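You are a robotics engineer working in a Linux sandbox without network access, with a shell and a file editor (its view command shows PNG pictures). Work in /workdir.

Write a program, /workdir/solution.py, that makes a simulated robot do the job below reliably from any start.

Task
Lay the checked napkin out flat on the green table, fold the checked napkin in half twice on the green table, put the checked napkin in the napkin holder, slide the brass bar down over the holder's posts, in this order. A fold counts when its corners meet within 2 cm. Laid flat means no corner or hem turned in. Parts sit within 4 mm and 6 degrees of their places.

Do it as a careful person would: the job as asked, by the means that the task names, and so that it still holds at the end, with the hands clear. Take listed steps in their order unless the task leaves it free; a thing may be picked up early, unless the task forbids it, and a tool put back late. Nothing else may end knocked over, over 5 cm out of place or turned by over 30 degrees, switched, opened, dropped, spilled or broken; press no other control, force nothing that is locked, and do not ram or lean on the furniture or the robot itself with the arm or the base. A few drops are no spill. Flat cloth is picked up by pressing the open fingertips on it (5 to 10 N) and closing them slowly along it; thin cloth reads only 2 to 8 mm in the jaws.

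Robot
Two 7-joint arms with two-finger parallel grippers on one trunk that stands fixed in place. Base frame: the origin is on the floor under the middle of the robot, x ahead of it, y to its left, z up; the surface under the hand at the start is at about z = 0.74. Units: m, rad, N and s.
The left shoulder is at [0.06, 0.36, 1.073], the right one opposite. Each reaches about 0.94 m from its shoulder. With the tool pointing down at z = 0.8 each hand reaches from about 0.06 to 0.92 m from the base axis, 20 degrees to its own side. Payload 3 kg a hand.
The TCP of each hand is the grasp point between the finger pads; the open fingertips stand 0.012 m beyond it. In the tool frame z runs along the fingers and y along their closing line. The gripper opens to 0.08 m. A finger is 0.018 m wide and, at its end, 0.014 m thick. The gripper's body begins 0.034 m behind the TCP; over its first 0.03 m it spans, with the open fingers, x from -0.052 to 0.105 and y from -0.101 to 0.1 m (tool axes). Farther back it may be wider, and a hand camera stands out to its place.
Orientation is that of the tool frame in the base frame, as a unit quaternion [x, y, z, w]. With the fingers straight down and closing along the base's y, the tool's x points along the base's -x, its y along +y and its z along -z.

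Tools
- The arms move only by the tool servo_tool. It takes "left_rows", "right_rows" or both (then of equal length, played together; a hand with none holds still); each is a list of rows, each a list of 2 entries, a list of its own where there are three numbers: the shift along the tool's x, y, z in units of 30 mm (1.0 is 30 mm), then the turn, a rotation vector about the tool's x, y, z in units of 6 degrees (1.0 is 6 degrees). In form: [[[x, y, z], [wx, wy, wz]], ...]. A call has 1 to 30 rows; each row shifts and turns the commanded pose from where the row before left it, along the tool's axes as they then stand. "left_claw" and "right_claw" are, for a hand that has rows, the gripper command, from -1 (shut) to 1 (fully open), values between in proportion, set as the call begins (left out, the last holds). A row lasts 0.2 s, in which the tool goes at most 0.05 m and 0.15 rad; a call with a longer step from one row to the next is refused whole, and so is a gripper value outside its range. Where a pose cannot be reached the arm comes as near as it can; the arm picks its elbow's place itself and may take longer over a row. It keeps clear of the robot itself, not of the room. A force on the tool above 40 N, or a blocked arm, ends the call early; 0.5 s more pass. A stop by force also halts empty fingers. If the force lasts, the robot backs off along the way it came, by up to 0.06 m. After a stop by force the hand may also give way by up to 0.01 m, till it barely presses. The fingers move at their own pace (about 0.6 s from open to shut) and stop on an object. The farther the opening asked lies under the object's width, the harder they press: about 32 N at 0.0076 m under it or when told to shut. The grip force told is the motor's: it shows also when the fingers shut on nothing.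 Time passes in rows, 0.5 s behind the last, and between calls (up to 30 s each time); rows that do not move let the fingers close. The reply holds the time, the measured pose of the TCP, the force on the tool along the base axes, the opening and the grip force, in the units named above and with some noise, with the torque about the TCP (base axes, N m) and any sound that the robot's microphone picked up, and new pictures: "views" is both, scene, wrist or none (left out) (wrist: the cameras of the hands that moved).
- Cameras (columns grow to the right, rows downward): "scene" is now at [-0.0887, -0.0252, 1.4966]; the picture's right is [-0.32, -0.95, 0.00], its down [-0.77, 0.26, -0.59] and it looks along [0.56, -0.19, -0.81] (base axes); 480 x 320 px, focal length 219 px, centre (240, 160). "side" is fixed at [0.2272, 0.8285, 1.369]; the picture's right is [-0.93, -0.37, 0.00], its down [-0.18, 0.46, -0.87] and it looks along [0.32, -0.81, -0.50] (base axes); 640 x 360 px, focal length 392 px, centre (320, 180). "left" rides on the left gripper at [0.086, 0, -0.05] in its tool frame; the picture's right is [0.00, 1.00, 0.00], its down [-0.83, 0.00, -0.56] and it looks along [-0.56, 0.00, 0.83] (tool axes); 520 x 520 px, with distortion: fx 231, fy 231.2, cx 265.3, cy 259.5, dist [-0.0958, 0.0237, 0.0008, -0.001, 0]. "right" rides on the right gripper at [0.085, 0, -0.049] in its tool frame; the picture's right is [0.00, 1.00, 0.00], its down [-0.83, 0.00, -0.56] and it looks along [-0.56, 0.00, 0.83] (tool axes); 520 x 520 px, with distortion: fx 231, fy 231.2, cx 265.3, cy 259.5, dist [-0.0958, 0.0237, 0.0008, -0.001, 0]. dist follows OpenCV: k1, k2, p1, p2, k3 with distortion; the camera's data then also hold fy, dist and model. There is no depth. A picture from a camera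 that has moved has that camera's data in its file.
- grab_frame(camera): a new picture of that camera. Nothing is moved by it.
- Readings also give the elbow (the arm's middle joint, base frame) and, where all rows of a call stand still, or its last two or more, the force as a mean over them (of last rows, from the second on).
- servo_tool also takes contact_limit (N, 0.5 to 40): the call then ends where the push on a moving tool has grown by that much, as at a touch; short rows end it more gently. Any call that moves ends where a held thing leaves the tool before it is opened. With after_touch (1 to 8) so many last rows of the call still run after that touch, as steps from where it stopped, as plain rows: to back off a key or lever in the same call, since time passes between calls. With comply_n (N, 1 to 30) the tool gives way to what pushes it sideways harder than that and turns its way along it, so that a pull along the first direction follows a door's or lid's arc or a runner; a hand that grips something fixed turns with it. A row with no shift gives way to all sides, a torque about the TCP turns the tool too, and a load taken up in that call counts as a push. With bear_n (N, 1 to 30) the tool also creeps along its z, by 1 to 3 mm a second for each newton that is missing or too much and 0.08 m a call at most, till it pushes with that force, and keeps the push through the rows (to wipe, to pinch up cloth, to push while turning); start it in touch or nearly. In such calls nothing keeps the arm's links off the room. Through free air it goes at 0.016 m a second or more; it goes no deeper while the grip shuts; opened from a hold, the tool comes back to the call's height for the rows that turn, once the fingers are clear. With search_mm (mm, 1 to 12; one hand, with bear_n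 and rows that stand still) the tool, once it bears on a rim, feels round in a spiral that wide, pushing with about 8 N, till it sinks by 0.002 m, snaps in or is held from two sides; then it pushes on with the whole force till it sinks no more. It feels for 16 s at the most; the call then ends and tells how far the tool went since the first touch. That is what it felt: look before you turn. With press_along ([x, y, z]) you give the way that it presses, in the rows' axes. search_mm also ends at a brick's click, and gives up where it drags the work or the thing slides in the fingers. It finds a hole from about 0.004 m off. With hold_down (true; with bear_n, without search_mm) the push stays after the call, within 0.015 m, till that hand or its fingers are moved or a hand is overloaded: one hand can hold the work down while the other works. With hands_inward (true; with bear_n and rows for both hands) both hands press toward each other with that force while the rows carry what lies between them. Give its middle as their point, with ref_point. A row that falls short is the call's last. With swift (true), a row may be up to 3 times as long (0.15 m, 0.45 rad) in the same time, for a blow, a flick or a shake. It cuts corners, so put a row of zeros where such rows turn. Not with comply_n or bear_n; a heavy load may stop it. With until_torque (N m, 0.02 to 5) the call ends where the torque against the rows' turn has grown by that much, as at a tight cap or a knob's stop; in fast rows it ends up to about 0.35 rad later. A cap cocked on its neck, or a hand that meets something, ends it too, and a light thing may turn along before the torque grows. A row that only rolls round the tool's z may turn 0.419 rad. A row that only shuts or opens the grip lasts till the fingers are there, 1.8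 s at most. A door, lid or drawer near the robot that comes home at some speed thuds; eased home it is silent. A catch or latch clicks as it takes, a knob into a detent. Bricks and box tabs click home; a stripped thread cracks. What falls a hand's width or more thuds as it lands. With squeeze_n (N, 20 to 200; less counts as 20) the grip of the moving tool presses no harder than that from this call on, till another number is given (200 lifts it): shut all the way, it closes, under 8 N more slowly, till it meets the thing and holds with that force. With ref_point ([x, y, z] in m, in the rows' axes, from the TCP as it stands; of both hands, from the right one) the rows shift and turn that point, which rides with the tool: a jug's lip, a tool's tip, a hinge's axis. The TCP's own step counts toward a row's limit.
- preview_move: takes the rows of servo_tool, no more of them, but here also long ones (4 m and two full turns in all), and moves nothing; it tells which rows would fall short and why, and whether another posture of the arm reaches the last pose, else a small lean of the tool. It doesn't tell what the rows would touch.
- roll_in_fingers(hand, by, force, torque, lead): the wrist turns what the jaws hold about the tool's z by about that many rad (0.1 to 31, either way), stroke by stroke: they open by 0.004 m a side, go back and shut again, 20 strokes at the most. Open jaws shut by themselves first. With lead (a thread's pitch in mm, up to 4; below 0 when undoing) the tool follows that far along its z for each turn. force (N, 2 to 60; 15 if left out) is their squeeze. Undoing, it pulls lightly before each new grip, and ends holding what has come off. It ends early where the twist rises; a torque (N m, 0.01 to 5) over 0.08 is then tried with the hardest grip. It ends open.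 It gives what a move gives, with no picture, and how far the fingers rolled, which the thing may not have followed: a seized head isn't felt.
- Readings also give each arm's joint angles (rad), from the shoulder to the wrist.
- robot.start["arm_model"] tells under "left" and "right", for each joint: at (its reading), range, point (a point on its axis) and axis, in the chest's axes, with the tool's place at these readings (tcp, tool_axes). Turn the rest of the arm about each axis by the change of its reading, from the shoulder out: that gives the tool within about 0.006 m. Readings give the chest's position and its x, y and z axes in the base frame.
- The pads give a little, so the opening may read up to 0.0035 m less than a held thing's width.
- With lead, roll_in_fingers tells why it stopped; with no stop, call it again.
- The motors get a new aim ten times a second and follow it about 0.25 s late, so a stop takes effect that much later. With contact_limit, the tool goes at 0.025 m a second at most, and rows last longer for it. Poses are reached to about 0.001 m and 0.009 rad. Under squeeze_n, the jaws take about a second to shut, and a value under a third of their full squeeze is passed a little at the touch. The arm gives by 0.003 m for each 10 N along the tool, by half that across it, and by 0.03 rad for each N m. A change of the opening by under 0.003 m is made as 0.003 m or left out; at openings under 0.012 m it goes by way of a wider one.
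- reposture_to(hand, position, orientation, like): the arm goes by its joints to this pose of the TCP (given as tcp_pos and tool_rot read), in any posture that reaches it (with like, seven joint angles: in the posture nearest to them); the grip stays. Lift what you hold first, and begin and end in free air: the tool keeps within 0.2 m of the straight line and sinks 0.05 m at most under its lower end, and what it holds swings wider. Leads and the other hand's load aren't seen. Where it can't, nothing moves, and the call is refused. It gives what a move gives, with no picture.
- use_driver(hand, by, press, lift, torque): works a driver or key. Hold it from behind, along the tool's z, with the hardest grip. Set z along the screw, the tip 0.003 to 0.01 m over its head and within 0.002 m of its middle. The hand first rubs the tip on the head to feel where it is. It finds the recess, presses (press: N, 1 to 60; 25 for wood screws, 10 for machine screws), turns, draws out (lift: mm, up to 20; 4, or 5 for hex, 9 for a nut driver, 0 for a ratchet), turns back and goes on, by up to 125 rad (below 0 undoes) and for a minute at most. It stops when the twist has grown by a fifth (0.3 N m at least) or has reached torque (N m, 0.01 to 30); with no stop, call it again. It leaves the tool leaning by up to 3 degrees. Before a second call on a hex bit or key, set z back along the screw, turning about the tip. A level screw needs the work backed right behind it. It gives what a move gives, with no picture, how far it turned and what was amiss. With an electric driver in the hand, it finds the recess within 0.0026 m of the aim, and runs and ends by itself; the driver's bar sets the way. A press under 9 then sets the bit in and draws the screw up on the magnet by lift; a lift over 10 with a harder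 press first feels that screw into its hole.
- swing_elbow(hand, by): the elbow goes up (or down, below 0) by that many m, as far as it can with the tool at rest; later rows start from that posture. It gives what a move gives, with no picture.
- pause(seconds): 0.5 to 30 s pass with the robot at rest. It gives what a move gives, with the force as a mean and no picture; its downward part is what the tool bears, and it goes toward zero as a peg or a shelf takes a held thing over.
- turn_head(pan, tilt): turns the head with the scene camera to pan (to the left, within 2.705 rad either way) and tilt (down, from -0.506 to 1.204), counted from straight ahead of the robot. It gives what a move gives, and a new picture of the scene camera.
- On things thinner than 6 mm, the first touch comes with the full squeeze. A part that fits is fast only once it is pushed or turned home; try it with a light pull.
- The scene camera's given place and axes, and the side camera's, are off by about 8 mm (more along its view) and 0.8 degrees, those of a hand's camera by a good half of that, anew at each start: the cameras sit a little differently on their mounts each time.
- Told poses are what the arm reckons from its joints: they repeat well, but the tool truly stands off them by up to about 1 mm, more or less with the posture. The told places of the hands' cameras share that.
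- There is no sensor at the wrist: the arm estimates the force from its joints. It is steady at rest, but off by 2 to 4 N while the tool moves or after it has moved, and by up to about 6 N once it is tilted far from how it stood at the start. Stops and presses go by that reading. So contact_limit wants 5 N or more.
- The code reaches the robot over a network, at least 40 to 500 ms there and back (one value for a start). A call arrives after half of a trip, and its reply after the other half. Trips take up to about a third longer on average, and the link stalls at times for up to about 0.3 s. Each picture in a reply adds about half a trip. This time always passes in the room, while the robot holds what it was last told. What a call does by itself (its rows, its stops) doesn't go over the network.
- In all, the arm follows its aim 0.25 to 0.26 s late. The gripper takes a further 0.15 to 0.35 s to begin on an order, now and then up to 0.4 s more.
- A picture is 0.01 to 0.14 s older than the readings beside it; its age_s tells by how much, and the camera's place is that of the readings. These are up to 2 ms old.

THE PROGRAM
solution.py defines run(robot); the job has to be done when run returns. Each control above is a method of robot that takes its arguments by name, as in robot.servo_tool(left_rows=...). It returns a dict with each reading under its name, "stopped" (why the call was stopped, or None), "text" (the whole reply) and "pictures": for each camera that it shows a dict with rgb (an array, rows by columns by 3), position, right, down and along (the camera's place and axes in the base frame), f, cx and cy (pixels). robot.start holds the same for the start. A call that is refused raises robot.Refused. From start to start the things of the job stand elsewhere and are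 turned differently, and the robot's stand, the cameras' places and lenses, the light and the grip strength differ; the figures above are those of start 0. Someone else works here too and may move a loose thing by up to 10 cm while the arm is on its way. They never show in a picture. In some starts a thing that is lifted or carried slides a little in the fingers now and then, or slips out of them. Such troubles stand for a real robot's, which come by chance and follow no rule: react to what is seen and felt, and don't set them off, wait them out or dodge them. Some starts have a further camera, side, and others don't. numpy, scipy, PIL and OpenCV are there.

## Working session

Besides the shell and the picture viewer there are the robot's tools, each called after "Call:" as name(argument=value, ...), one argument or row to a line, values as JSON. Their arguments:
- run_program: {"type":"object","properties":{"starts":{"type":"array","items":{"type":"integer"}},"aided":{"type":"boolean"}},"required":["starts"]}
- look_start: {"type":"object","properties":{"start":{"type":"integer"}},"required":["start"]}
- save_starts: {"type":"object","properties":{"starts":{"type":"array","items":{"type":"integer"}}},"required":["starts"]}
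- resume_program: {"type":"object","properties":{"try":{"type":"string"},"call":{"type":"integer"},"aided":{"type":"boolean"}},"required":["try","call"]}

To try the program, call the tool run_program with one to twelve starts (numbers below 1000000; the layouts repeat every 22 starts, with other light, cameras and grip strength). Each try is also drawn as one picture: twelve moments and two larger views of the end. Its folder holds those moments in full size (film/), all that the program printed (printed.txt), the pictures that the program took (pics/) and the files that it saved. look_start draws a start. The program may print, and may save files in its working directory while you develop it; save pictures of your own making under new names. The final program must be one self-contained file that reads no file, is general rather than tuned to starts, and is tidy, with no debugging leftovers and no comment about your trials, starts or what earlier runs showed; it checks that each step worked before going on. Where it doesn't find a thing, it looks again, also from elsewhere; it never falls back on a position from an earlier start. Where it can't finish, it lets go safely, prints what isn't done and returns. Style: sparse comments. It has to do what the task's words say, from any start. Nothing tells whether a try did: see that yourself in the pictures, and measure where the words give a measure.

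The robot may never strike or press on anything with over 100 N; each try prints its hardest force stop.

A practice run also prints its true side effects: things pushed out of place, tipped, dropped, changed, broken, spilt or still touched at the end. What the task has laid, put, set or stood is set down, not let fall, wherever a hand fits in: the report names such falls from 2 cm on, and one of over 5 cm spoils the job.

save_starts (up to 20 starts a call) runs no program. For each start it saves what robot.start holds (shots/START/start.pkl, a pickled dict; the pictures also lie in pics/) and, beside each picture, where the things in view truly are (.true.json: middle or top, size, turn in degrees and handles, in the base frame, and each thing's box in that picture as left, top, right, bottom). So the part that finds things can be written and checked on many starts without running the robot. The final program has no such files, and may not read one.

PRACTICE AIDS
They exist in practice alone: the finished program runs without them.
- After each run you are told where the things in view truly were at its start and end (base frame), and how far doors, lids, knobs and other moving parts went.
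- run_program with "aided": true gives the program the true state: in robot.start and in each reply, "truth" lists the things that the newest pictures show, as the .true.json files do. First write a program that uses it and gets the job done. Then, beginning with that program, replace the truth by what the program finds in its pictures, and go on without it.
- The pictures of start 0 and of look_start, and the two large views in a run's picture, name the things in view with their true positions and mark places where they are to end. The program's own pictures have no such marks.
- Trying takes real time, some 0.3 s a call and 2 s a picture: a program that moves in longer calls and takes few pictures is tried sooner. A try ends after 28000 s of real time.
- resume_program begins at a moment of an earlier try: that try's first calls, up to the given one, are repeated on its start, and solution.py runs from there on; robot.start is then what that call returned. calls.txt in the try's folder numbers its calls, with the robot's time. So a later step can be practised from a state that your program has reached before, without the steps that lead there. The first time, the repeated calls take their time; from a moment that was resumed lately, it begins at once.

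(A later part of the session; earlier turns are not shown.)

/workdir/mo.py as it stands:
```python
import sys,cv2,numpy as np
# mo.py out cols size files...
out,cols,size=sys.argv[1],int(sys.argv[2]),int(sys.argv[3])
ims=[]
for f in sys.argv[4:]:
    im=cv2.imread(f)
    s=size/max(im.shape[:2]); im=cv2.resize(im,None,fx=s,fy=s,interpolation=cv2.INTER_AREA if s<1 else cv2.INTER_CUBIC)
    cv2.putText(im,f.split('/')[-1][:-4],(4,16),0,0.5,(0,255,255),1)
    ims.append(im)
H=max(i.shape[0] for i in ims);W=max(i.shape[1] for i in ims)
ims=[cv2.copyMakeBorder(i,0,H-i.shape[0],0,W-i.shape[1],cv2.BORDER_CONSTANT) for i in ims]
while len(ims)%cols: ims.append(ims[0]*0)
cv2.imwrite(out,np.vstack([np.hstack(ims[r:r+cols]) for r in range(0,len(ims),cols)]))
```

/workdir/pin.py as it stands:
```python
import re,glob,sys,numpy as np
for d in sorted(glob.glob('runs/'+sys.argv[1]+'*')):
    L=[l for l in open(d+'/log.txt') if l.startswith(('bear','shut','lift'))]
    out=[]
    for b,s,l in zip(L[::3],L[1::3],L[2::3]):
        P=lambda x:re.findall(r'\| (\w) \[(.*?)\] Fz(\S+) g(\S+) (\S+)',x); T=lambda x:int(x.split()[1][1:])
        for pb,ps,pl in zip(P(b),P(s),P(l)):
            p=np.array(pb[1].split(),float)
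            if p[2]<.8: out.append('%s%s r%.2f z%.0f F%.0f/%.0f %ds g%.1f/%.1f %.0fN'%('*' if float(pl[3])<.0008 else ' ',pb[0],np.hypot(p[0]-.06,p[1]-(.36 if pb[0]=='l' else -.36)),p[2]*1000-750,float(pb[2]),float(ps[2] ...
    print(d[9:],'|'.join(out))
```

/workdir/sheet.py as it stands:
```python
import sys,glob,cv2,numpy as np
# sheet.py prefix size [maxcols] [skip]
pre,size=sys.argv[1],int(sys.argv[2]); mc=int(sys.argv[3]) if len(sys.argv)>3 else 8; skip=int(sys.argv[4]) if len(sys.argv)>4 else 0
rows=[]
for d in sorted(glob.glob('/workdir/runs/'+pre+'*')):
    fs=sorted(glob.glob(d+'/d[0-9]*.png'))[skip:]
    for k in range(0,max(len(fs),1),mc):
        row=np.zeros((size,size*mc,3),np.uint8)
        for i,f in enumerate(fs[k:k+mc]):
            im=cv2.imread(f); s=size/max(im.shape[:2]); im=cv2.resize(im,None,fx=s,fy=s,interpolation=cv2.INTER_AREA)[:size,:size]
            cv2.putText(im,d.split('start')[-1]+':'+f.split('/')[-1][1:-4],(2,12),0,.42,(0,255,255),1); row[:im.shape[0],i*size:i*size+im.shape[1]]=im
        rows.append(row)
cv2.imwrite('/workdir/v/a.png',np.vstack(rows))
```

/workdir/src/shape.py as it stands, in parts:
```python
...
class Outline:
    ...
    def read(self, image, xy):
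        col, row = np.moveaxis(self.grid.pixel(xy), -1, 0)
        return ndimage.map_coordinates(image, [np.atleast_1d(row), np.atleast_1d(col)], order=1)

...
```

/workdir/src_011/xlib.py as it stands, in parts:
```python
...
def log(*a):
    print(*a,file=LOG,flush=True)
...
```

```bash
cd /workdir; python3 sheet.py 016 140 14; grep -h '!!' runs/016_*/log.txt | sed 's/.*servo_tool [0-9.]* //; s/row [0-9]*//g; s/short by.*//; s/(the readings.*//' | sort | uniq -c | sort -rn | head; grep -h span runs/016_*/log.txt | head -30
```

```text
     53 stopped in  (right hand): the force on the tool changed by as much as was asked; the commanded pose now lies on the row's line, as far along as the tool got
     26 left hand out of reach, approached as far as the arm can:  (: the arm would meet the other arm; 
     13 stopped in  (right hand): the force on the tool passed its limit at 40 N 
      1 the left wrist leant on something, up to 156 N / hardest press of base, trunk or arm so far: 103 N / stopped in  (right hand): the arm was blocked (hand on the other arm); the commanded pose is now the measured one
      1 stopped in  (right hand): the force on the tool changed by as much as was asked (hand on the other arm); the commanded pose now lies on the row's line, as far along as the tool got
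      1 stopped in  (left hand): the arm was blocked (arm near the other arm); the commanded pose is now the measured one
      1 hardest press of base, trunk or arm so far: 103 N
      1    !! 182 reposture_to 392.4 hardest press of base, trunk or arm so far: 103 N
      1    !! 180 reposture_to 384.1 hardest press of base, trunk or arm so far: 103 N
   span 0.244 -> 0.307 [ 1.  -3.7 -0.4] [-1.3  4.7 -0.3]
   span 0.277 -> 0.363 [ 1.6 -4.5 -0.5] [-0.2  3.1 -0.7]
   span 0.273 -> 0.299 [ 1.8 -1.9 -0.8] [-1.1  2.3  0.5]
   span 0.277 -> 0.295 [ 2.2 -2.6  1. ] [-0.6  3.3  0.6]
   span 0.224 -> 0.264 [ 4.1 -2.7  0.6] [-3.3  3.7  0.6]
   span 0.189 -> 0.212 [ 3.3 -2.9  1.5] [-2.5  3.   1.4]
   span 0.199 -> 0.206 [ 0.3 -3.8 -1.2] [-2.   4.2  0.5]
   span 0.119 -> 0.121 [ 4.7 -0.2  1.4] [-0.4  1.1 -0.8]
   span 0.343 -> 0.409 [ 2.  -1.9  1. ] [-2.1  1.5 -0.5]
   span 0.273 -> 0.292 [ 3.3 -1.7  1.2] [-3.1  2.1  0.2]
   span 0.292 -> 0.313 [-0.1 -3.1 -0.2] [-4.2  3.6 -0.8]
   span 0.349 -> 0.410 [ 1.4 -1.9 -0.5] [-3.3  1.  -0.7]
   span 0.232 -> 0.242 [ 5.6 -0.1  0.4] [-5.1  1.7 -1.3]
   span 0.246 -> 0.282 [ 1.  -1.1 -0.6] [-2.7  2.3 -0.6]
   span 0.302 -> 0.373 [ 1.3 -5.5  3. ] [-0.8  2.9  0.2]
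   span 0.218 -> 0.237 [ 2.  -2.4  1.1] [-3.3  1.2 -1. ]
   span 0.244 -> 0.288 [-0.4 -4.1  1.6] [-1.   3.3 -1.5]
   span 0.187 -> 0.222 [ 0.4 -4.2 -1.3] [ 0.   2.  -0.1]
   span 0.223 -> 0.236 [-1.4 -4.1 -1.4] [1.3 1.7 1.1]
   span 0.229 -> 0.291 [ 0.4 -6.1 -0.8] [-0.4  1.9  4.1]
   span 0.272 -> 0.322 [ 0.  -5.4 -2.3] [-0.9  1.   0.3]
   span 0.231 -> 0.266 [-1.1 -2.6 -1.5] [1.1 2.5 1.4]
   span 0.242 -> 0.264 [ 0.2 -5.  -2.4] [0.  1.7 2.2]
   span 0.266 -> 0.290 [-0.4 -5.3 -2.1] [-0.2  3.3  3. ]
   span 0.191 -> 0.316 [ 1.5 -2.5 -1.4] [-2.2  3.8  0.4]
   span 0.242 -> 0.277 [ 1.1 -1.4 -1. ] [-2.3  3.7 -0.6]
   span 0.301 -> 0.364 [-0.2 -3.3 -0.4] [-1.7  3.9 -2.4]
   span 0.289 -> 0.346 [ 1.4 -5.4  1.7] [-0.7  3.9  1.1]
   span 0.254 -> 0.277 [ 0.5 -3.5  2.2] [-0.3  3.2  1.1]
   span 0.285 -> 0.376 [ 2.2 -4.2  1.2] [-0.8  3.3 -0.2]
```

View /workdir/v/a.png

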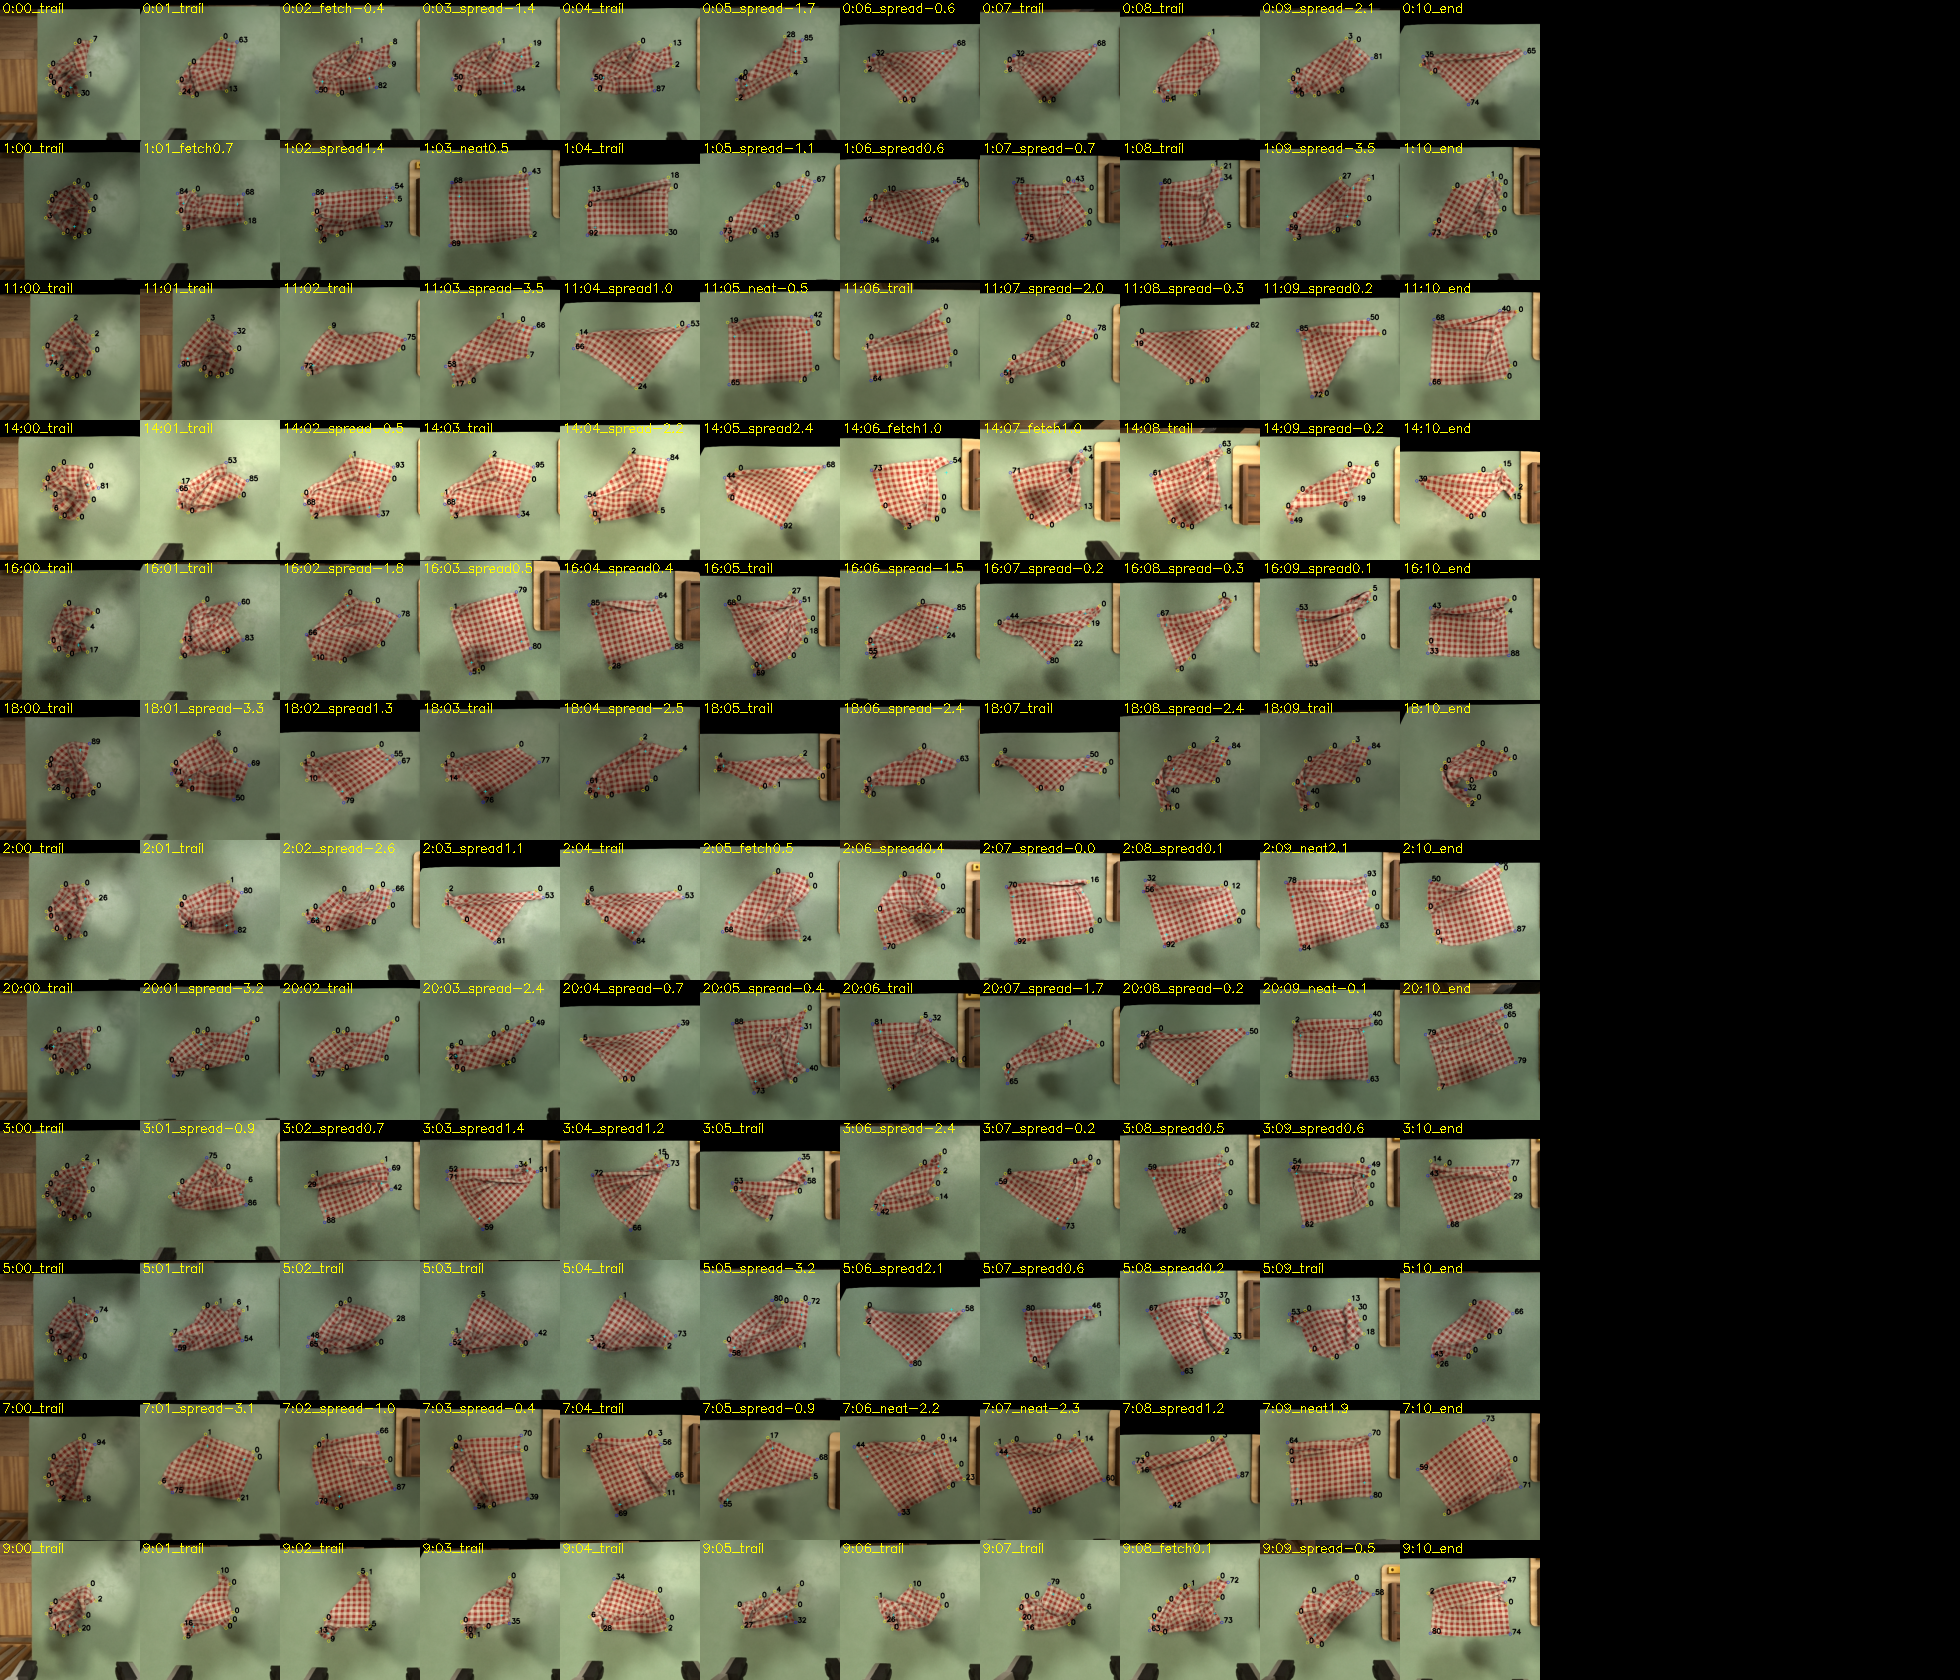

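```bash
cd /workdir && python3 - <<'EOF'
import glob,re
for d in sorted(glob.glob('runs/016_*')):
    L=open(d+'/log.txt').read().split('\n')
    k=None
    for i,l in enumerate(L):
        if l.startswith('SURVEY'): k=l.split()[1]
        if '!!' in l and ('other arm' in l):
            pre=next(x for x in L[i::-1] if re.match(r'\w+ t\d|pair',x)); post=next((x for x in L[i:] if re.match(r'\w+ t\d|SURVEY',x)),'')
            f=lambda x:(x.split()[0]+' '+' '.join(re.findall(r'\[(.*?)\]',x)[:2])).replace('0.','.').replace('  ',' ')
            print(d[14:],k,re.search(r'row \d+',l)[0] if 'row ' in l else '', (re.search(r'short by (\S+)',l) or ['',''])[1],'|',f(pre),'|',f(post), 'LEANT' if 'leant' in l else '')
EOF
python3 pin.py 016 | tr '|' '\n' | grep '\*'; python3 - <<'EOF'
import pickle,numpy as np
s=pickle.load(open('/workdir/shots/0/start.pkl','rb'))
print(s['arm_model']['right'])
EOF
```

```text
0 3 row 18 0.008 | pair .428, -.324 .569, -.375 | SURVEY  
0 6 row 19 0.012 | pair .383, -.321 .576, -.477 | SURVEY  
0 6 row 1 0.006 | pair .383, -.321 .576, -.477 | SURVEY  
1 5 row 2 0.006 | lift .338 -.353 .781 .498 -.508 .781 | up .362 -.344 .844 .524 -.499 .85  
1 6 row 3 0.007 | lift .41 -.369 .783 .583 -.455 .78  | up .426 -.35  .877 .596 -.433 .884 
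1 9 row 3 0.019 | lift .354 -.409 .781 .474 -.439 .78  | up .383 -.384 .881 .5  -.407 .88  
1 9 row 2  | up .383 -.384 .881 .5  -.407 .88  | taut .386 -.384 .88  .504 -.408 .879 
1 9 row 1 0.022 | taut .386 -.384 .88  .504 -.408 .879 | hang .405 -.374 .899 .518 -.397 .899 
1 9 row 2 0.018 | hang .405 -.374 .899 .518 -.397 .899 | laid .438 -.357 .92  .547 -.388 .921 
1 9 row 4  | laid .438 -.357 .92  .547 -.388 .921 | SURVEY  LEANT
1 9 row 3 0.029 | laid .438 -.357 .92  .547 -.388 .921 | SURVEY  LEANT
1 9 row 2 0.01 | laid .438 -.357 .92  .547 -.388 .921 | SURVEY  
11 8 row 3 0.008 | lift .379 -.338 .778 .554 -.49  .779 | up .404 -.328 .876 .581 -.479 .884 
14 2 row 21 0.016 | pair .428, -.306 .58 , -.351 | SURVEY  
14 2 row 3 0.007 | pair .428, -.306 .58 , -.351 | SURVEY  
14 5 row 3 0.008 | lift .421 -.356 .782 .605 -.476 .781 | up .441 -.327 .877 .625 -.444 .884 
16 2 row 15 0.006 | hang .681 -.221 1.086 .774 -.416 1.081 | laid .467 -.303 .809 .501 -.513 .806 
18 1 row 4 0.012 | lift .456 -.355 .778 .529 -.54  .78  | up .461 -.314 .913 .531 -.491 .923 
18 2 row 18 0.003 | pair .394, -.294 .527, -.482 | SURVEY  
18 2 row 3 0.004 | pair .394, -.294 .527, -.482 | SURVEY  
18 8 row 14 0.013 | pair .379, -.335 .421, -.55  | SURVEY  
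2 3 row 18 0.012 | pair .395, -.307 .547, -.47  | SURVEY  
2 3 row 1 0.004 | pair .395, -.307 .547, -.47  | SURVEY  
20 1 row 14 0.017 | pair .431, -.288 .469, -.485 | SURVEY  
20 5 row 8 0.027 | lift .592 -.254 .781 .668 -.431 .78  | up .503 -.254 1.057 .558 -.433 1.081 
3 7 row 4 0.031 | lift .381 -.299 .781 .596 -.403 .78  | up .408 -.285 .885 .611 -.404 .917 
7 1 row 2  | pair .424, -.31  .368, -.459 | bear .427 -.31  .754 .371 -.461 .754 
7 1 row 6 0.013 | lift .426 -.31  .778 .37 -.461 .783 | up .451 -.277 .971 .453 -.426 .984 
7 2 row 7 0.026 | lift .581 -.206 .78  .642 -.395 .78  | up .494 -.243 1.02  .551 -.433 1.043 
*r r0.49 z5 F7/9 2s g0.0/0.0 22N
start11 *r r0.71 z4 F6/7 5s g1.5/0.0 1N
*l r0.77 z4 F8/8 6s g0.0/0.0 26N
{'at': [-0.33912, -0.72955, 0.03403, 2.79933, 0.02583, 1.07268, -0.32603], 'range': [[-2.86234, 2.86234], [-1.72788, 1.72788], [-2.86234, 2.86234], [0.10472, 3.03687], [-2.86234, 2.86234], [-0.57596, 3.12414], [-3.64774, 2.07694]], 'point': [[0.06, -0.36, 0.0], [0.06, -0.36, 0.0], [-0.1386, -0.2899, 0.2356], [-0.0797, -0.3077, 0.2905], [0.2778, -0.4264, 0.1791], [0.2778, -0.4264, 0.1791], [0.361, -0.4545, 0.072]], 'axis': [[0.0, 0.0, 1.0], [0.3327, 0.943, 0.0], [-0.6285, 0.2217, 0.7455], [0.3085, 0.9509, -0.0227], [0.8317, -0.2813, -0.4787], [0.3203, 0.9473, -0.0001], [-0.001, 0.0003, -1.0]], 'slides': [False, False, False, False, False, False, False], 'tcp': [0.3609, -0.4545, -0.028], 'tool_axes': [[-1.0, 0.0, 0.001], [0.0, 1.0, 0.0003], [-0.001, 0.0003, -1.0]]}
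```

```bash
cd /workdir && python3 mo.py v/b.png 10 190 runs/016_start1/d03* runs/016_start1/s0*_3* runs/016_start1/d04* runs/016_start20/d09* runs/016_start20/s0*_9* runs/016_start20/d10* runs/016_start7/d09* runs/016_start7/s0*_9* runs/016_start7/d10* runs/016_start2/d09* runs/016_start2/s0*_9* runs/016_start2/d10*; for s in 1 20; do grep -A14 -m1 "neat': True" runs/016_start$s/log.txt | sed 's/ g0[^|]*//g' | cut -c1-150; done
```

```text
pair {'odds': 0.48289680771298515, 'neat': True, 'ends': (array([ 0.437, -0.328]), array([ 0.468, -0.599])), 'body': 1.0, 'ready': True} [True, True]
bear t127 | l [ 0.437 -0.327  0.755] Fz7.5| r [ 0.469 -0.599  0.754] Fz7.7
shut t133 | l [ 0.437 -0.327  0.755] Fz8.7| r [ 0.469 -0.599  0.754] Fz7.4
lift t134 | l [ 0.438 -0.326  0.78 ] Fz-0.7| r [ 0.469 -0.6    0.781] Fz-0.6
up t136 | l [ 0.468 -0.303  1.034] Fz0.2| r [ 0.562 -0.563  1.032] Fz0.6
   !! 63 servo_tool 138.2 stopped in row 4 (right hand): the force on the tool changed by as much as was asked; the commanded pose now lies on the row
taut t138 | l [ 0.468 -0.304  1.034] Fz1.0| r [ 0.569 -0.582  1.032] Fz0.6
   span 0.277 -> 0.295 [ 2.2 -2.6  1. ] [-0.6  3.3  0.6]
hang t141 | l [ 0.605 -0.275  1.025] Fz0.9| r [ 0.705 -0.547  1.022] Fz-0.5
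laid t147 | l [ 0.411 -0.35   0.756] Fz3.7| r [ 0.508 -0.618  0.756] Fz4.5
smooth t151 | l [ 0.341 -0.376  0.756] Fz5.0| r [ 0.439 -0.643  0.755] Fz5.7
     K call 82 real 314 [[0.565, -0.693, 0.757], [0.453, -0.675, 0.741], [0.382, -0.35, 0.743], [0.556, -0.379, 0.752]] 0.58 top 0.772 
SURVEY 4 area 0.609
flat? [0.353 0.229] [0.015 0.05  0.005 0.027] 0.820
pair {'odds': 1.4168095835963759, 'neat': False, 'ends': (array([ 0.526, -0.4  ]), array([ 0.528, -0.676])), 'body': -1.0, 'ready': False} [False, Tru
pair {'odds': -0.07189696880694707, 'neat': True, 'ends': (array([ 0.473, -0.281]), array([ 0.493, -0.548])), 'body': 1.0, 'ready': True} [True, True]
bear t405 | l [ 0.476 -0.291  0.755] Fz7.0| r [ 0.493 -0.548  0.755] Fz8.1
shut t413 | l [ 0.475 -0.292  0.754] Fz7.9| r [ 0.494 -0.548  0.754] Fz9.5
lift t415 | l [ 0.476 -0.291  0.781] Fz-0.4| r [ 0.492 -0.548  0.781] Fz-0.3
up t417 | l [ 0.493 -0.254  1.031] Fz1.4| r [ 0.581 -0.496  1.033] Fz1.1
   !! 158 servo_tool 419.6 stopped in row 4 (right hand): the force on the tool changed by as much as was asked; the commanded pose now lies on the ro
taut t420 | l [ 0.493 -0.256  1.032] Fz1.2| r [ 0.589 -0.518  1.032] Fz0.0
   span 0.258 -> 0.279 [-2.3 -2.1  1.2] [0.5 3.1 0. ]
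hang t424 | l [ 0.632 -0.226  1.024] Fz0.3| r [ 0.726 -0.483  1.023] Fz0.5
laid t430 | l [ 0.436 -0.301  0.755] Fz3.4| r [ 0.53  -0.554  0.755] Fz6.0
smooth t436 | l [ 0.367 -0.327  0.754] Fz3.9| r [ 0.46  -0.579  0.754] Fz7.3
     K call 179 real 762 [[0.335, -0.306, 0.741], [0.447, -0.599, 0.757], [0.63, -0.577, 0.741], [0.524, -0.264, 0.741]] 0.66 top 0.763 
SURVEY 10 area 0.686
flat? [0.346 0.246] [0.005 0.019 0.008 0.025] 0.880
```

View /workdir/v/b.png

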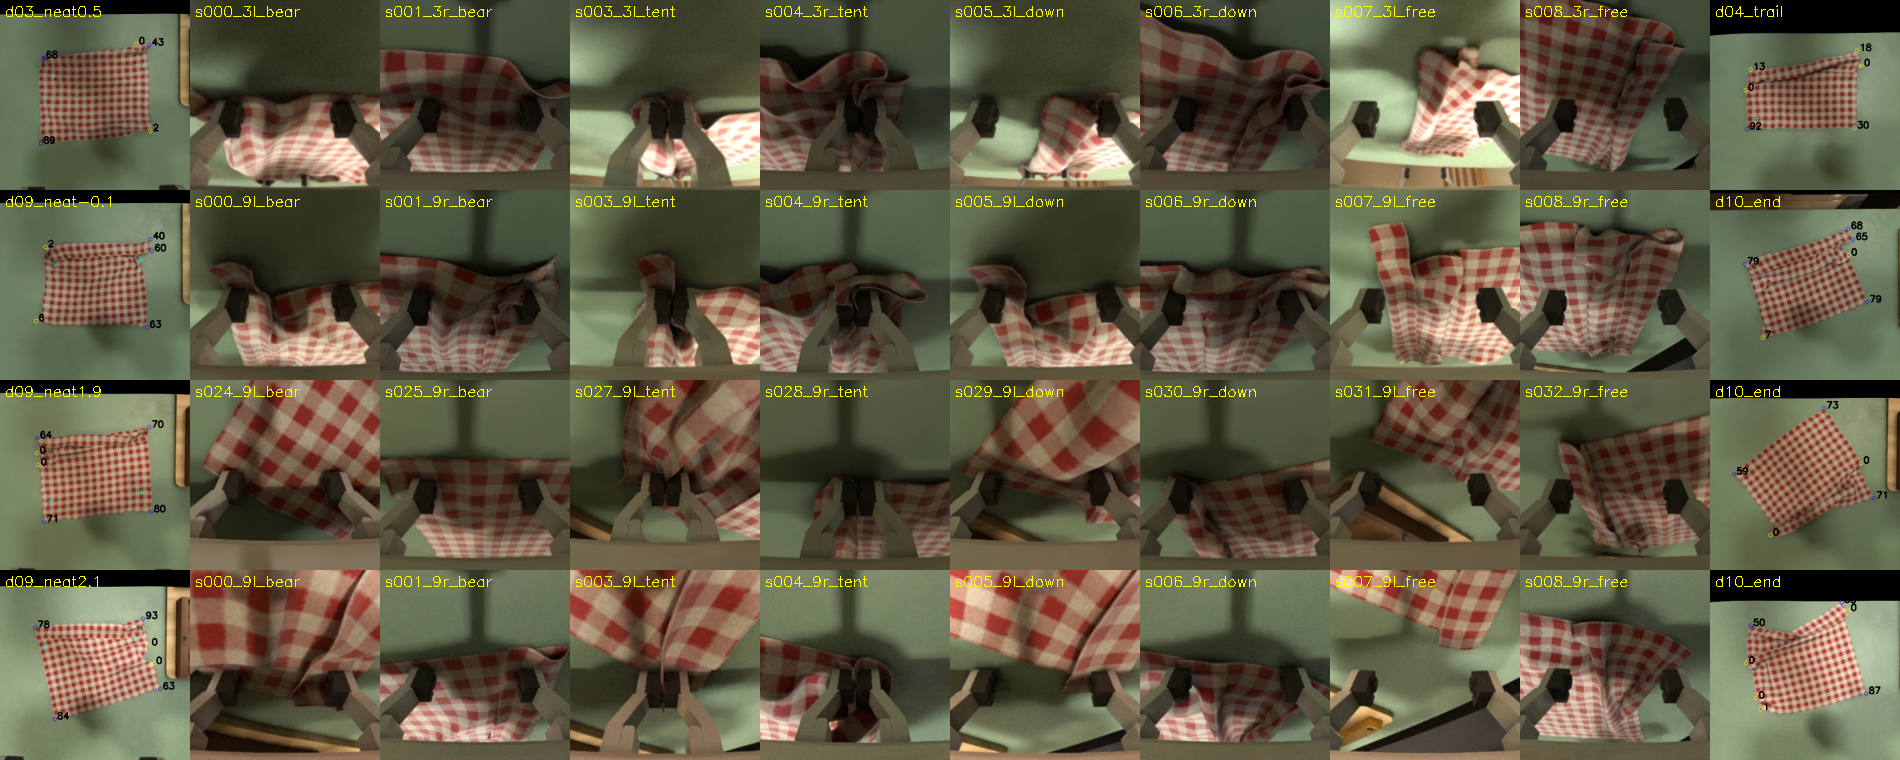

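```bash
cd /workdir; cat mk.sh; wc -l src/*.py; cat src/base.py src/vis.py src/hands.py
```

```text
cd /workdir; cat src/base.py src/vis.py src/shape.py src/hands.py src/xlib.py src/job.py $(for n in "$@"; do echo src/$n.py; done) > solution.py; python3 -m py_compile solution.py; date
  134 src/base.py
   25 src/bench.py
   21 src/e1.py
   27 src/e2.py
   44 src/e3.py
   36 src/e4.py
    2 src/e5.py
   11 src/e6.py
   24 src/e7.py
   15 src/e8.py
   11 src/e9.py
   38 src/hands.py
  385 src/job.py
   99 src/shape.py
  110 src/vis.py
   46 src/xlib.py
 1028 total
import numpy as np
import cv2
from scipy import ndimage, optimize
from scipy.spatial.transform import Rotation as Rot

HANDS = ("left", "right")
SHOULDER = {"left": np.array([0.06, 0.36]), "right": np.array([0.06, -0.36])}
WRIST_MIDDLE = {"left": -45.0, "right": 45.0}
DOWN = Rot.from_quat([0, 1, 0, 0])
UP = np.array([0, 0, 1.0])


def unit(v):
    return np.asarray(v, float) / max(np.linalg.norm(v), 1e-9)


def norm(v):
    return float(np.linalg.norm(v))


def heading(v):
    return float(np.degrees(np.arctan2(v[1], v[0])))


def towards(degrees):
    return np.array([np.cos(np.radians(degrees)), np.sin(np.radians(degrees))])


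def wrap(degrees, period=360):
    return (degrees + period / 2) % period - period / 2


def xyz(xy, z):
    return np.array([xy[0], xy[1], z], float)


def tool(yaw=0.0, lean=(0, 0)):
    """Fingers down and turned by yaw, then their tips leant along the level vector lean (degrees)."""
    return Rot.from_rotvec([lean[1], -lean[0], 0], degrees=True) * Rot.from_euler("z", yaw, degrees=True) * DOWN


def yaw_lean(rot):
    z = rot.apply(UP)
    lean = unit(z[:2]) * np.degrees(np.arccos(np.clip(-z[2], -1, 1)))
    upright = Rot.from_rotvec([-lean[1], lean[0], 0], degrees=True) * rot
    return heading(-upright.apply([1, 0, 0])), lean


def wrist_yaw(hand, xy, yaw):
    """The value of yaw, modulo 360, that lies within the last joint's travel at this place."""
    middle = heading(xy[:2] - SHOULDER[hand]) + WRIST_MIDDLE[hand]
    return middle + wrap(yaw - middle)


class Bot:
    def __init__(self, robot):
        self.robot = robot
        self.s = dict(robot.start)
        self.mount = {hand: np.zeros(3) for hand in HANDS}

    def call(self, name, **args):
        reply = getattr(self.robot, name)(**args)
        self.s.update(reply)
        return reply

    def pos(self, hand):
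        return np.array(self.s[hand + "_tcp_pos"], float)

    def rot(self, hand):
        return Rot.from_quat(self.s[hand + "_tool_rot"])

    def gap(self, hand):
        return self.s[hand + "_finger_gap"]

    def force(self, hand):
        return np.array(self.s[hand + "_contact_force"], float)

    def rows(self, hand, poses):
        p, r = self.pos(hand), self.rot(hand)
        rows = []
        for q, s in poses:
            shift, turn = r.inv().apply(q - p), (r.inv() * s).as_rotvec()
            shift, turn = shift * min(1, 0.0495 / max(norm(shift), 1e-9)), turn * min(1, 0.148 / max(norm(turn), 1e-9))
            rows.append([(shift / 0.03).tolist(), (turn / np.radians(6)).tolist()])
            p, r = p + r.apply(shift), r * Rot.from_rotvec(turn)
        return rows

    def move(self, goals, step=0.045, turn=8.0, **args):
        """Takes each hand through its list of (position, rotation), where None keeps what was; tells if all arrived."""
        legs = {}
        for hand, way in goals.items():
            p, r = self.pos(hand), self.rot(hand)
            legs[hand] = []
            for q, s in way if isinstance(way, list) else [way]:
                q, s = p if q is None else np.array(q, float), r if s is None else s
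                (yaw0, lean0), (yaw1, lean1) = yaw_lean(r), yaw_lean(s)
                spin = wrist_yaw(hand, q, yaw1) - wrist_yaw(hand, p, yaw0)
                legs[hand].append((np.r_[p, yaw0, lean0], np.r_[q - p, spin, lean1 - lean0]))
                p, r = q, s
        paths = {hand: [] for hand in goals}
        for leg in zip(*legs.values()):
            n = int(np.ceil(max(max(norm(d[:3]) / step, norm(d[3:]) / turn, 1) for _, d in leg)))
            for hand, (a, d) in zip(goals, leg):
                paths[hand] += [(v[:3], tool(v[3], v[4:])) for v in a + np.outer(np.arange(1, n + 1) / n, d)]
        for i in range(0, len(paths[hand]), 30):
            reply = self.call("servo_tool", **{h + "_rows": self.rows(h, p[i:i + 30]) for h, p in paths.items()}, **args)
            if reply["stopped"] or any(norm(self.pos(h) - p[i:i + 30][-1][0]) > 0.015 for h, p in paths.items()):
                return False
        return True

    def reposture(self, hand, p, rot):
        """Goes to this pose by the joints, with the elbow up."""
        out, sense = heading(p[:2] - SHOULDER[hand]), 1 if hand == "right" else -1
        like = np.radians([sense * out, 0, 0, 115, 0, 65, sense * (out - wrist_yaw(hand, p, yaw_lean(rot)[0]))])
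        try:
            self.call("reposture_to", hand=hand, position=list(p), orientation=rot.as_quat().tolist(), like=like.tolist())
        except self.robot.Refused:
            return False
        return True

    def still(self, hands, n=1, **args):
        return self.call("servo_tool", **{h + "_rows": [[[0, 0, 0], [0, 0, 0]]] * n for h in hands}, **args)

    def view(self, camera):
        pic = self.call("grab_frame", camera=camera)["pictures"][camera]
        if camera in HANDS:
            view = View(pic, self.pos(camera), self.rot(camera), self.gap(camera))
            view.p += self.rot(camera).apply(self.mount[camera])
            return view
        return View(pic)


def claws(hands, opening):
    return {hand + "_claw": float(np.clip(opening / 0.04 - 1, -1, 1)) for hand in hands}


class View:
    """A picture with its camera's place; 'blind' marks the pixels that the own gripper hides."""

    def __init__(self, pic, tcp=None, rot=None, gap=0.08):
        self.rgb = np.ascontiguousarray(pic["rgb"])
        self.p = np.array(pic["position"], float)
        self.R = Rot.from_matrix(np.array([pic["right"], pic["down"], pic["along"]], float).T).as_matrix()
        self.K = np.array([[pic["f"], 0, pic["cx"]], [0, pic.get("fy", pic["f"]), pic["cy"]], [0, 0, 1.0]])
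        self.dist = np.array(pic.get("dist", np.zeros(5)), float)
        self.blind = np.zeros(self.rgb.shape[:2], np.uint8)
        if tcp is not None:
            g = gap / 2
            parts = [[(x, s * y, z) for x in (-0.016, 0.016) for y, z in shape] for s in (-1, 1) for shape in (
                [(g - 0.008, 0.018), (g + 0.02, 0.018), (g - 0.008, -0.02), (g + 0.028, -0.02)],
                [(g - 0.002, -0.01), (g + 0.026, -0.005), (g + 0.005, -0.05), (g + 0.05, -0.05)])]
            for part in parts:
                uv = self.project(tcp + rot.apply(part))[0]
                cv2.fillConvexPoly(self.blind, cv2.convexHull(uv.round().astype(np.int32)), 1)
            self.blind[int(self.project(tcp + rot.apply([0.02, 0, -0.025]))[0][1]):] = 1

    def project(self, points):
        c = (np.asarray(points) - self.p) @ self.R
        z = np.maximum(c[..., 2], 1e-4)
        x, y = c[..., 0] / z, c[..., 1] / z
        r2 = np.minimum(x * x + y * y, 4.0)
        k1, k2, p1, p2, k3 = self.dist
        k = 1 + r2 * (k1 + r2 * (k2 + r2 * k3))
        u = x * k + 2 * p1 * x * y + p2 * (r2 + 2 * x * x)
        v = y * k + 2 * p2 * x * y + p1 * (r2 + 2 * y * y)
        uv = np.stack([self.K[0, 0] * u + self.K[0, 2], self.K[1, 1] * v + self.K[1, 2]], -1)
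        return np.clip(uv, -2000, 2000), (c[..., 2] > 0.005) & (r2 < 4.0)

    def rays(self, uv):
        xy = cv2.undistortPointsIter(np.reshape(uv, (-1, 1, 2)).astype(float), self.K, self.dist, None, None,
                                     (cv2.TERM_CRITERIA_COUNT, 20, 0))[:, 0]
        d = np.c_[xy, np.ones(len(xy))] @ self.R.T
        return d / np.linalg.norm(d, axis=1, keepdims=True)

    def sample(self, points):
        uv, ahead = self.project(points)
        uv = uv.astype(np.float32)
        rgb = cv2.remap(self.rgb.astype(np.float32), uv, None, cv2.INTER_LINEAR)
        blind = cv2.remap(self.blind, uv, None, cv2.INTER_NEAREST, borderMode=cv2.BORDER_CONSTANT, borderValue=1)
        return rgb, ahead & (blind == 0)


class Grid:
    """A level raster; rows run along x and columns along y."""

    def __init__(self, centre, size, res):
        self.res = res
        self.shape = tuple(int(s / res) for s in np.broadcast_to(size, 2))
        self.origin = np.array(centre[:2], float) - res * (np.array(self.shape) - 1) / 2
        self.xy = self.origin + res * np.stack(np.indices(self.shape), -1)

    def at(self, z):
        return np.dstack([self.xy, np.full(self.shape, z)])

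    def world(self, col_row):
        return self.origin + self.res * np.asarray(col_row, float)[..., ::-1]

    def pixel(self, xy):
        return ((np.asarray(xy)[..., :2] - self.origin) / self.res)[..., ::-1]


def disc(radius):
    return cv2.getStructuringElement(cv2.MORPH_ELLIPSE, (2 * int(radius) + 1,) * 2)


def grow(mask, radius):
    return cv2.dilate(mask.astype(np.uint8), disc(radius)) > 0


def shrink(mask, radius):
    return cv2.erode(mask.astype(np.uint8), disc(radius)) > 0


def hues(rgb):
    rgb = np.asarray(rgb, np.float32) + 3
    return np.log(rgb[..., 0] / rgb[..., 1]), np.log(rgb[..., 2] / rgb[..., 1])


def table_hue(view):
    red, blue = hues(cv2.blur(view.rgb, (5, 5)))
    green = (red < -0.06) & (blue < -0.02) & (view.blind == 0) & (view.rgb[..., 1] > 30)
    if green.sum() < 500:
        return -0.18, -0.25
    return np.median(red[green]), np.median(blue[green])


def cloth_mask(view, grid, z):
    """The napkin's silhouette on a level raster, and the cells of the raster that the view covers."""
    rgb, seen = view.sample(grid.at(z))
    red0, blue0 = table_hue(view)
    red, blue = hues(cv2.GaussianBlur(rgb, (0, 0), 0.0008 / grid.res))
    red, blue = red - red0, blue - blue0
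    checks = seen & (red > 0.65) & (blue > 0.1 - 0.2 * red) & (rgb[..., 0] > 30)
    checks = grow(shrink(checks, 0.002 / grid.res + 0.5), 0.002 / grid.res + 0.5)
    wood = cv2.blur(blue, (5, 5)) < -0.12 - 0.1 * red
    near = grow(checks, 0.03 / grid.res)
    body = shrink(grow(checks, 0.02 / grid.res), 0.02 / grid.res)
    mask = seen & near & ((red > 0.14) | (body & (rgb[..., 0] > 245))) & (body | ~wood)
    mask = shrink(grow(shrink(mask, 1), 4), 3)
    labels, n = ndimage.label(mask)
    if not (checks & mask).any():
        return np.zeros_like(mask), seen
    best = np.argmax(np.bincount(labels[checks & mask]))
    return ndimage.binary_fill_holes(labels == best), seen


def reach_lean(hand, p):
    """How far the fingers must lean outward (or, below 0, inward) for the wrist to stay within the arm's span."""
    r = norm(p[:2] - SHOULDER[hand])
    for degrees in sorted(range(-30, 51), key=abs):
        s, c = np.sin(np.radians(degrees)), np.cos(np.radians(degrees))
        if 0.245 < np.hypot(r - 0.207 * s - 0.088 * c, p[2] + 0.207 * c - 0.088 * s - 1.073) < 0.688:
            return degrees
    return None


def comfortable(hand, p, yaw):
    """The yaw nearest to this one that leaves the last joint some room at p."""
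    middle = heading(p[:2] - SHOULDER[hand]) + WRIST_MIDDLE[hand]
    return middle + float(np.clip(wrap(yaw - middle), -138, 138))


def either_way(hand, p, closing):
    """Of the two yaws that close the jaws along this heading, the one that is easier on the wrist."""
    middle = heading(p[:2] - SHOULDER[hand]) + WRIST_MIDDLE[hand]
    return middle + wrap(closing - 90 - middle, 180)


def stance(hand, p, yaw):
    """The rotation at p with this yaw, leaning about the closing line as far as the reach asks for."""
    out = unit(p[:2] - SHOULDER[hand])
    lean = reach_lean(hand, p)
    share = out @ towards(yaw)
    if abs(share) < 0.6:
        return tool(yaw, out * (45 if lean is None else lean))
    return tool(yaw, towards(yaw) * np.clip((45 if lean is None else lean) / share, -45, 45))


def tip_at(xy, z, rot):
    """The TCP's place when the middle of the fingertips' lowest edge is at this place."""
    along, side = rot.apply(UP), rot.apply([1, 0, 0])
    return xyz(xy, z) - 0.012 * along + UP * 0.009 * abs(side[2])
```

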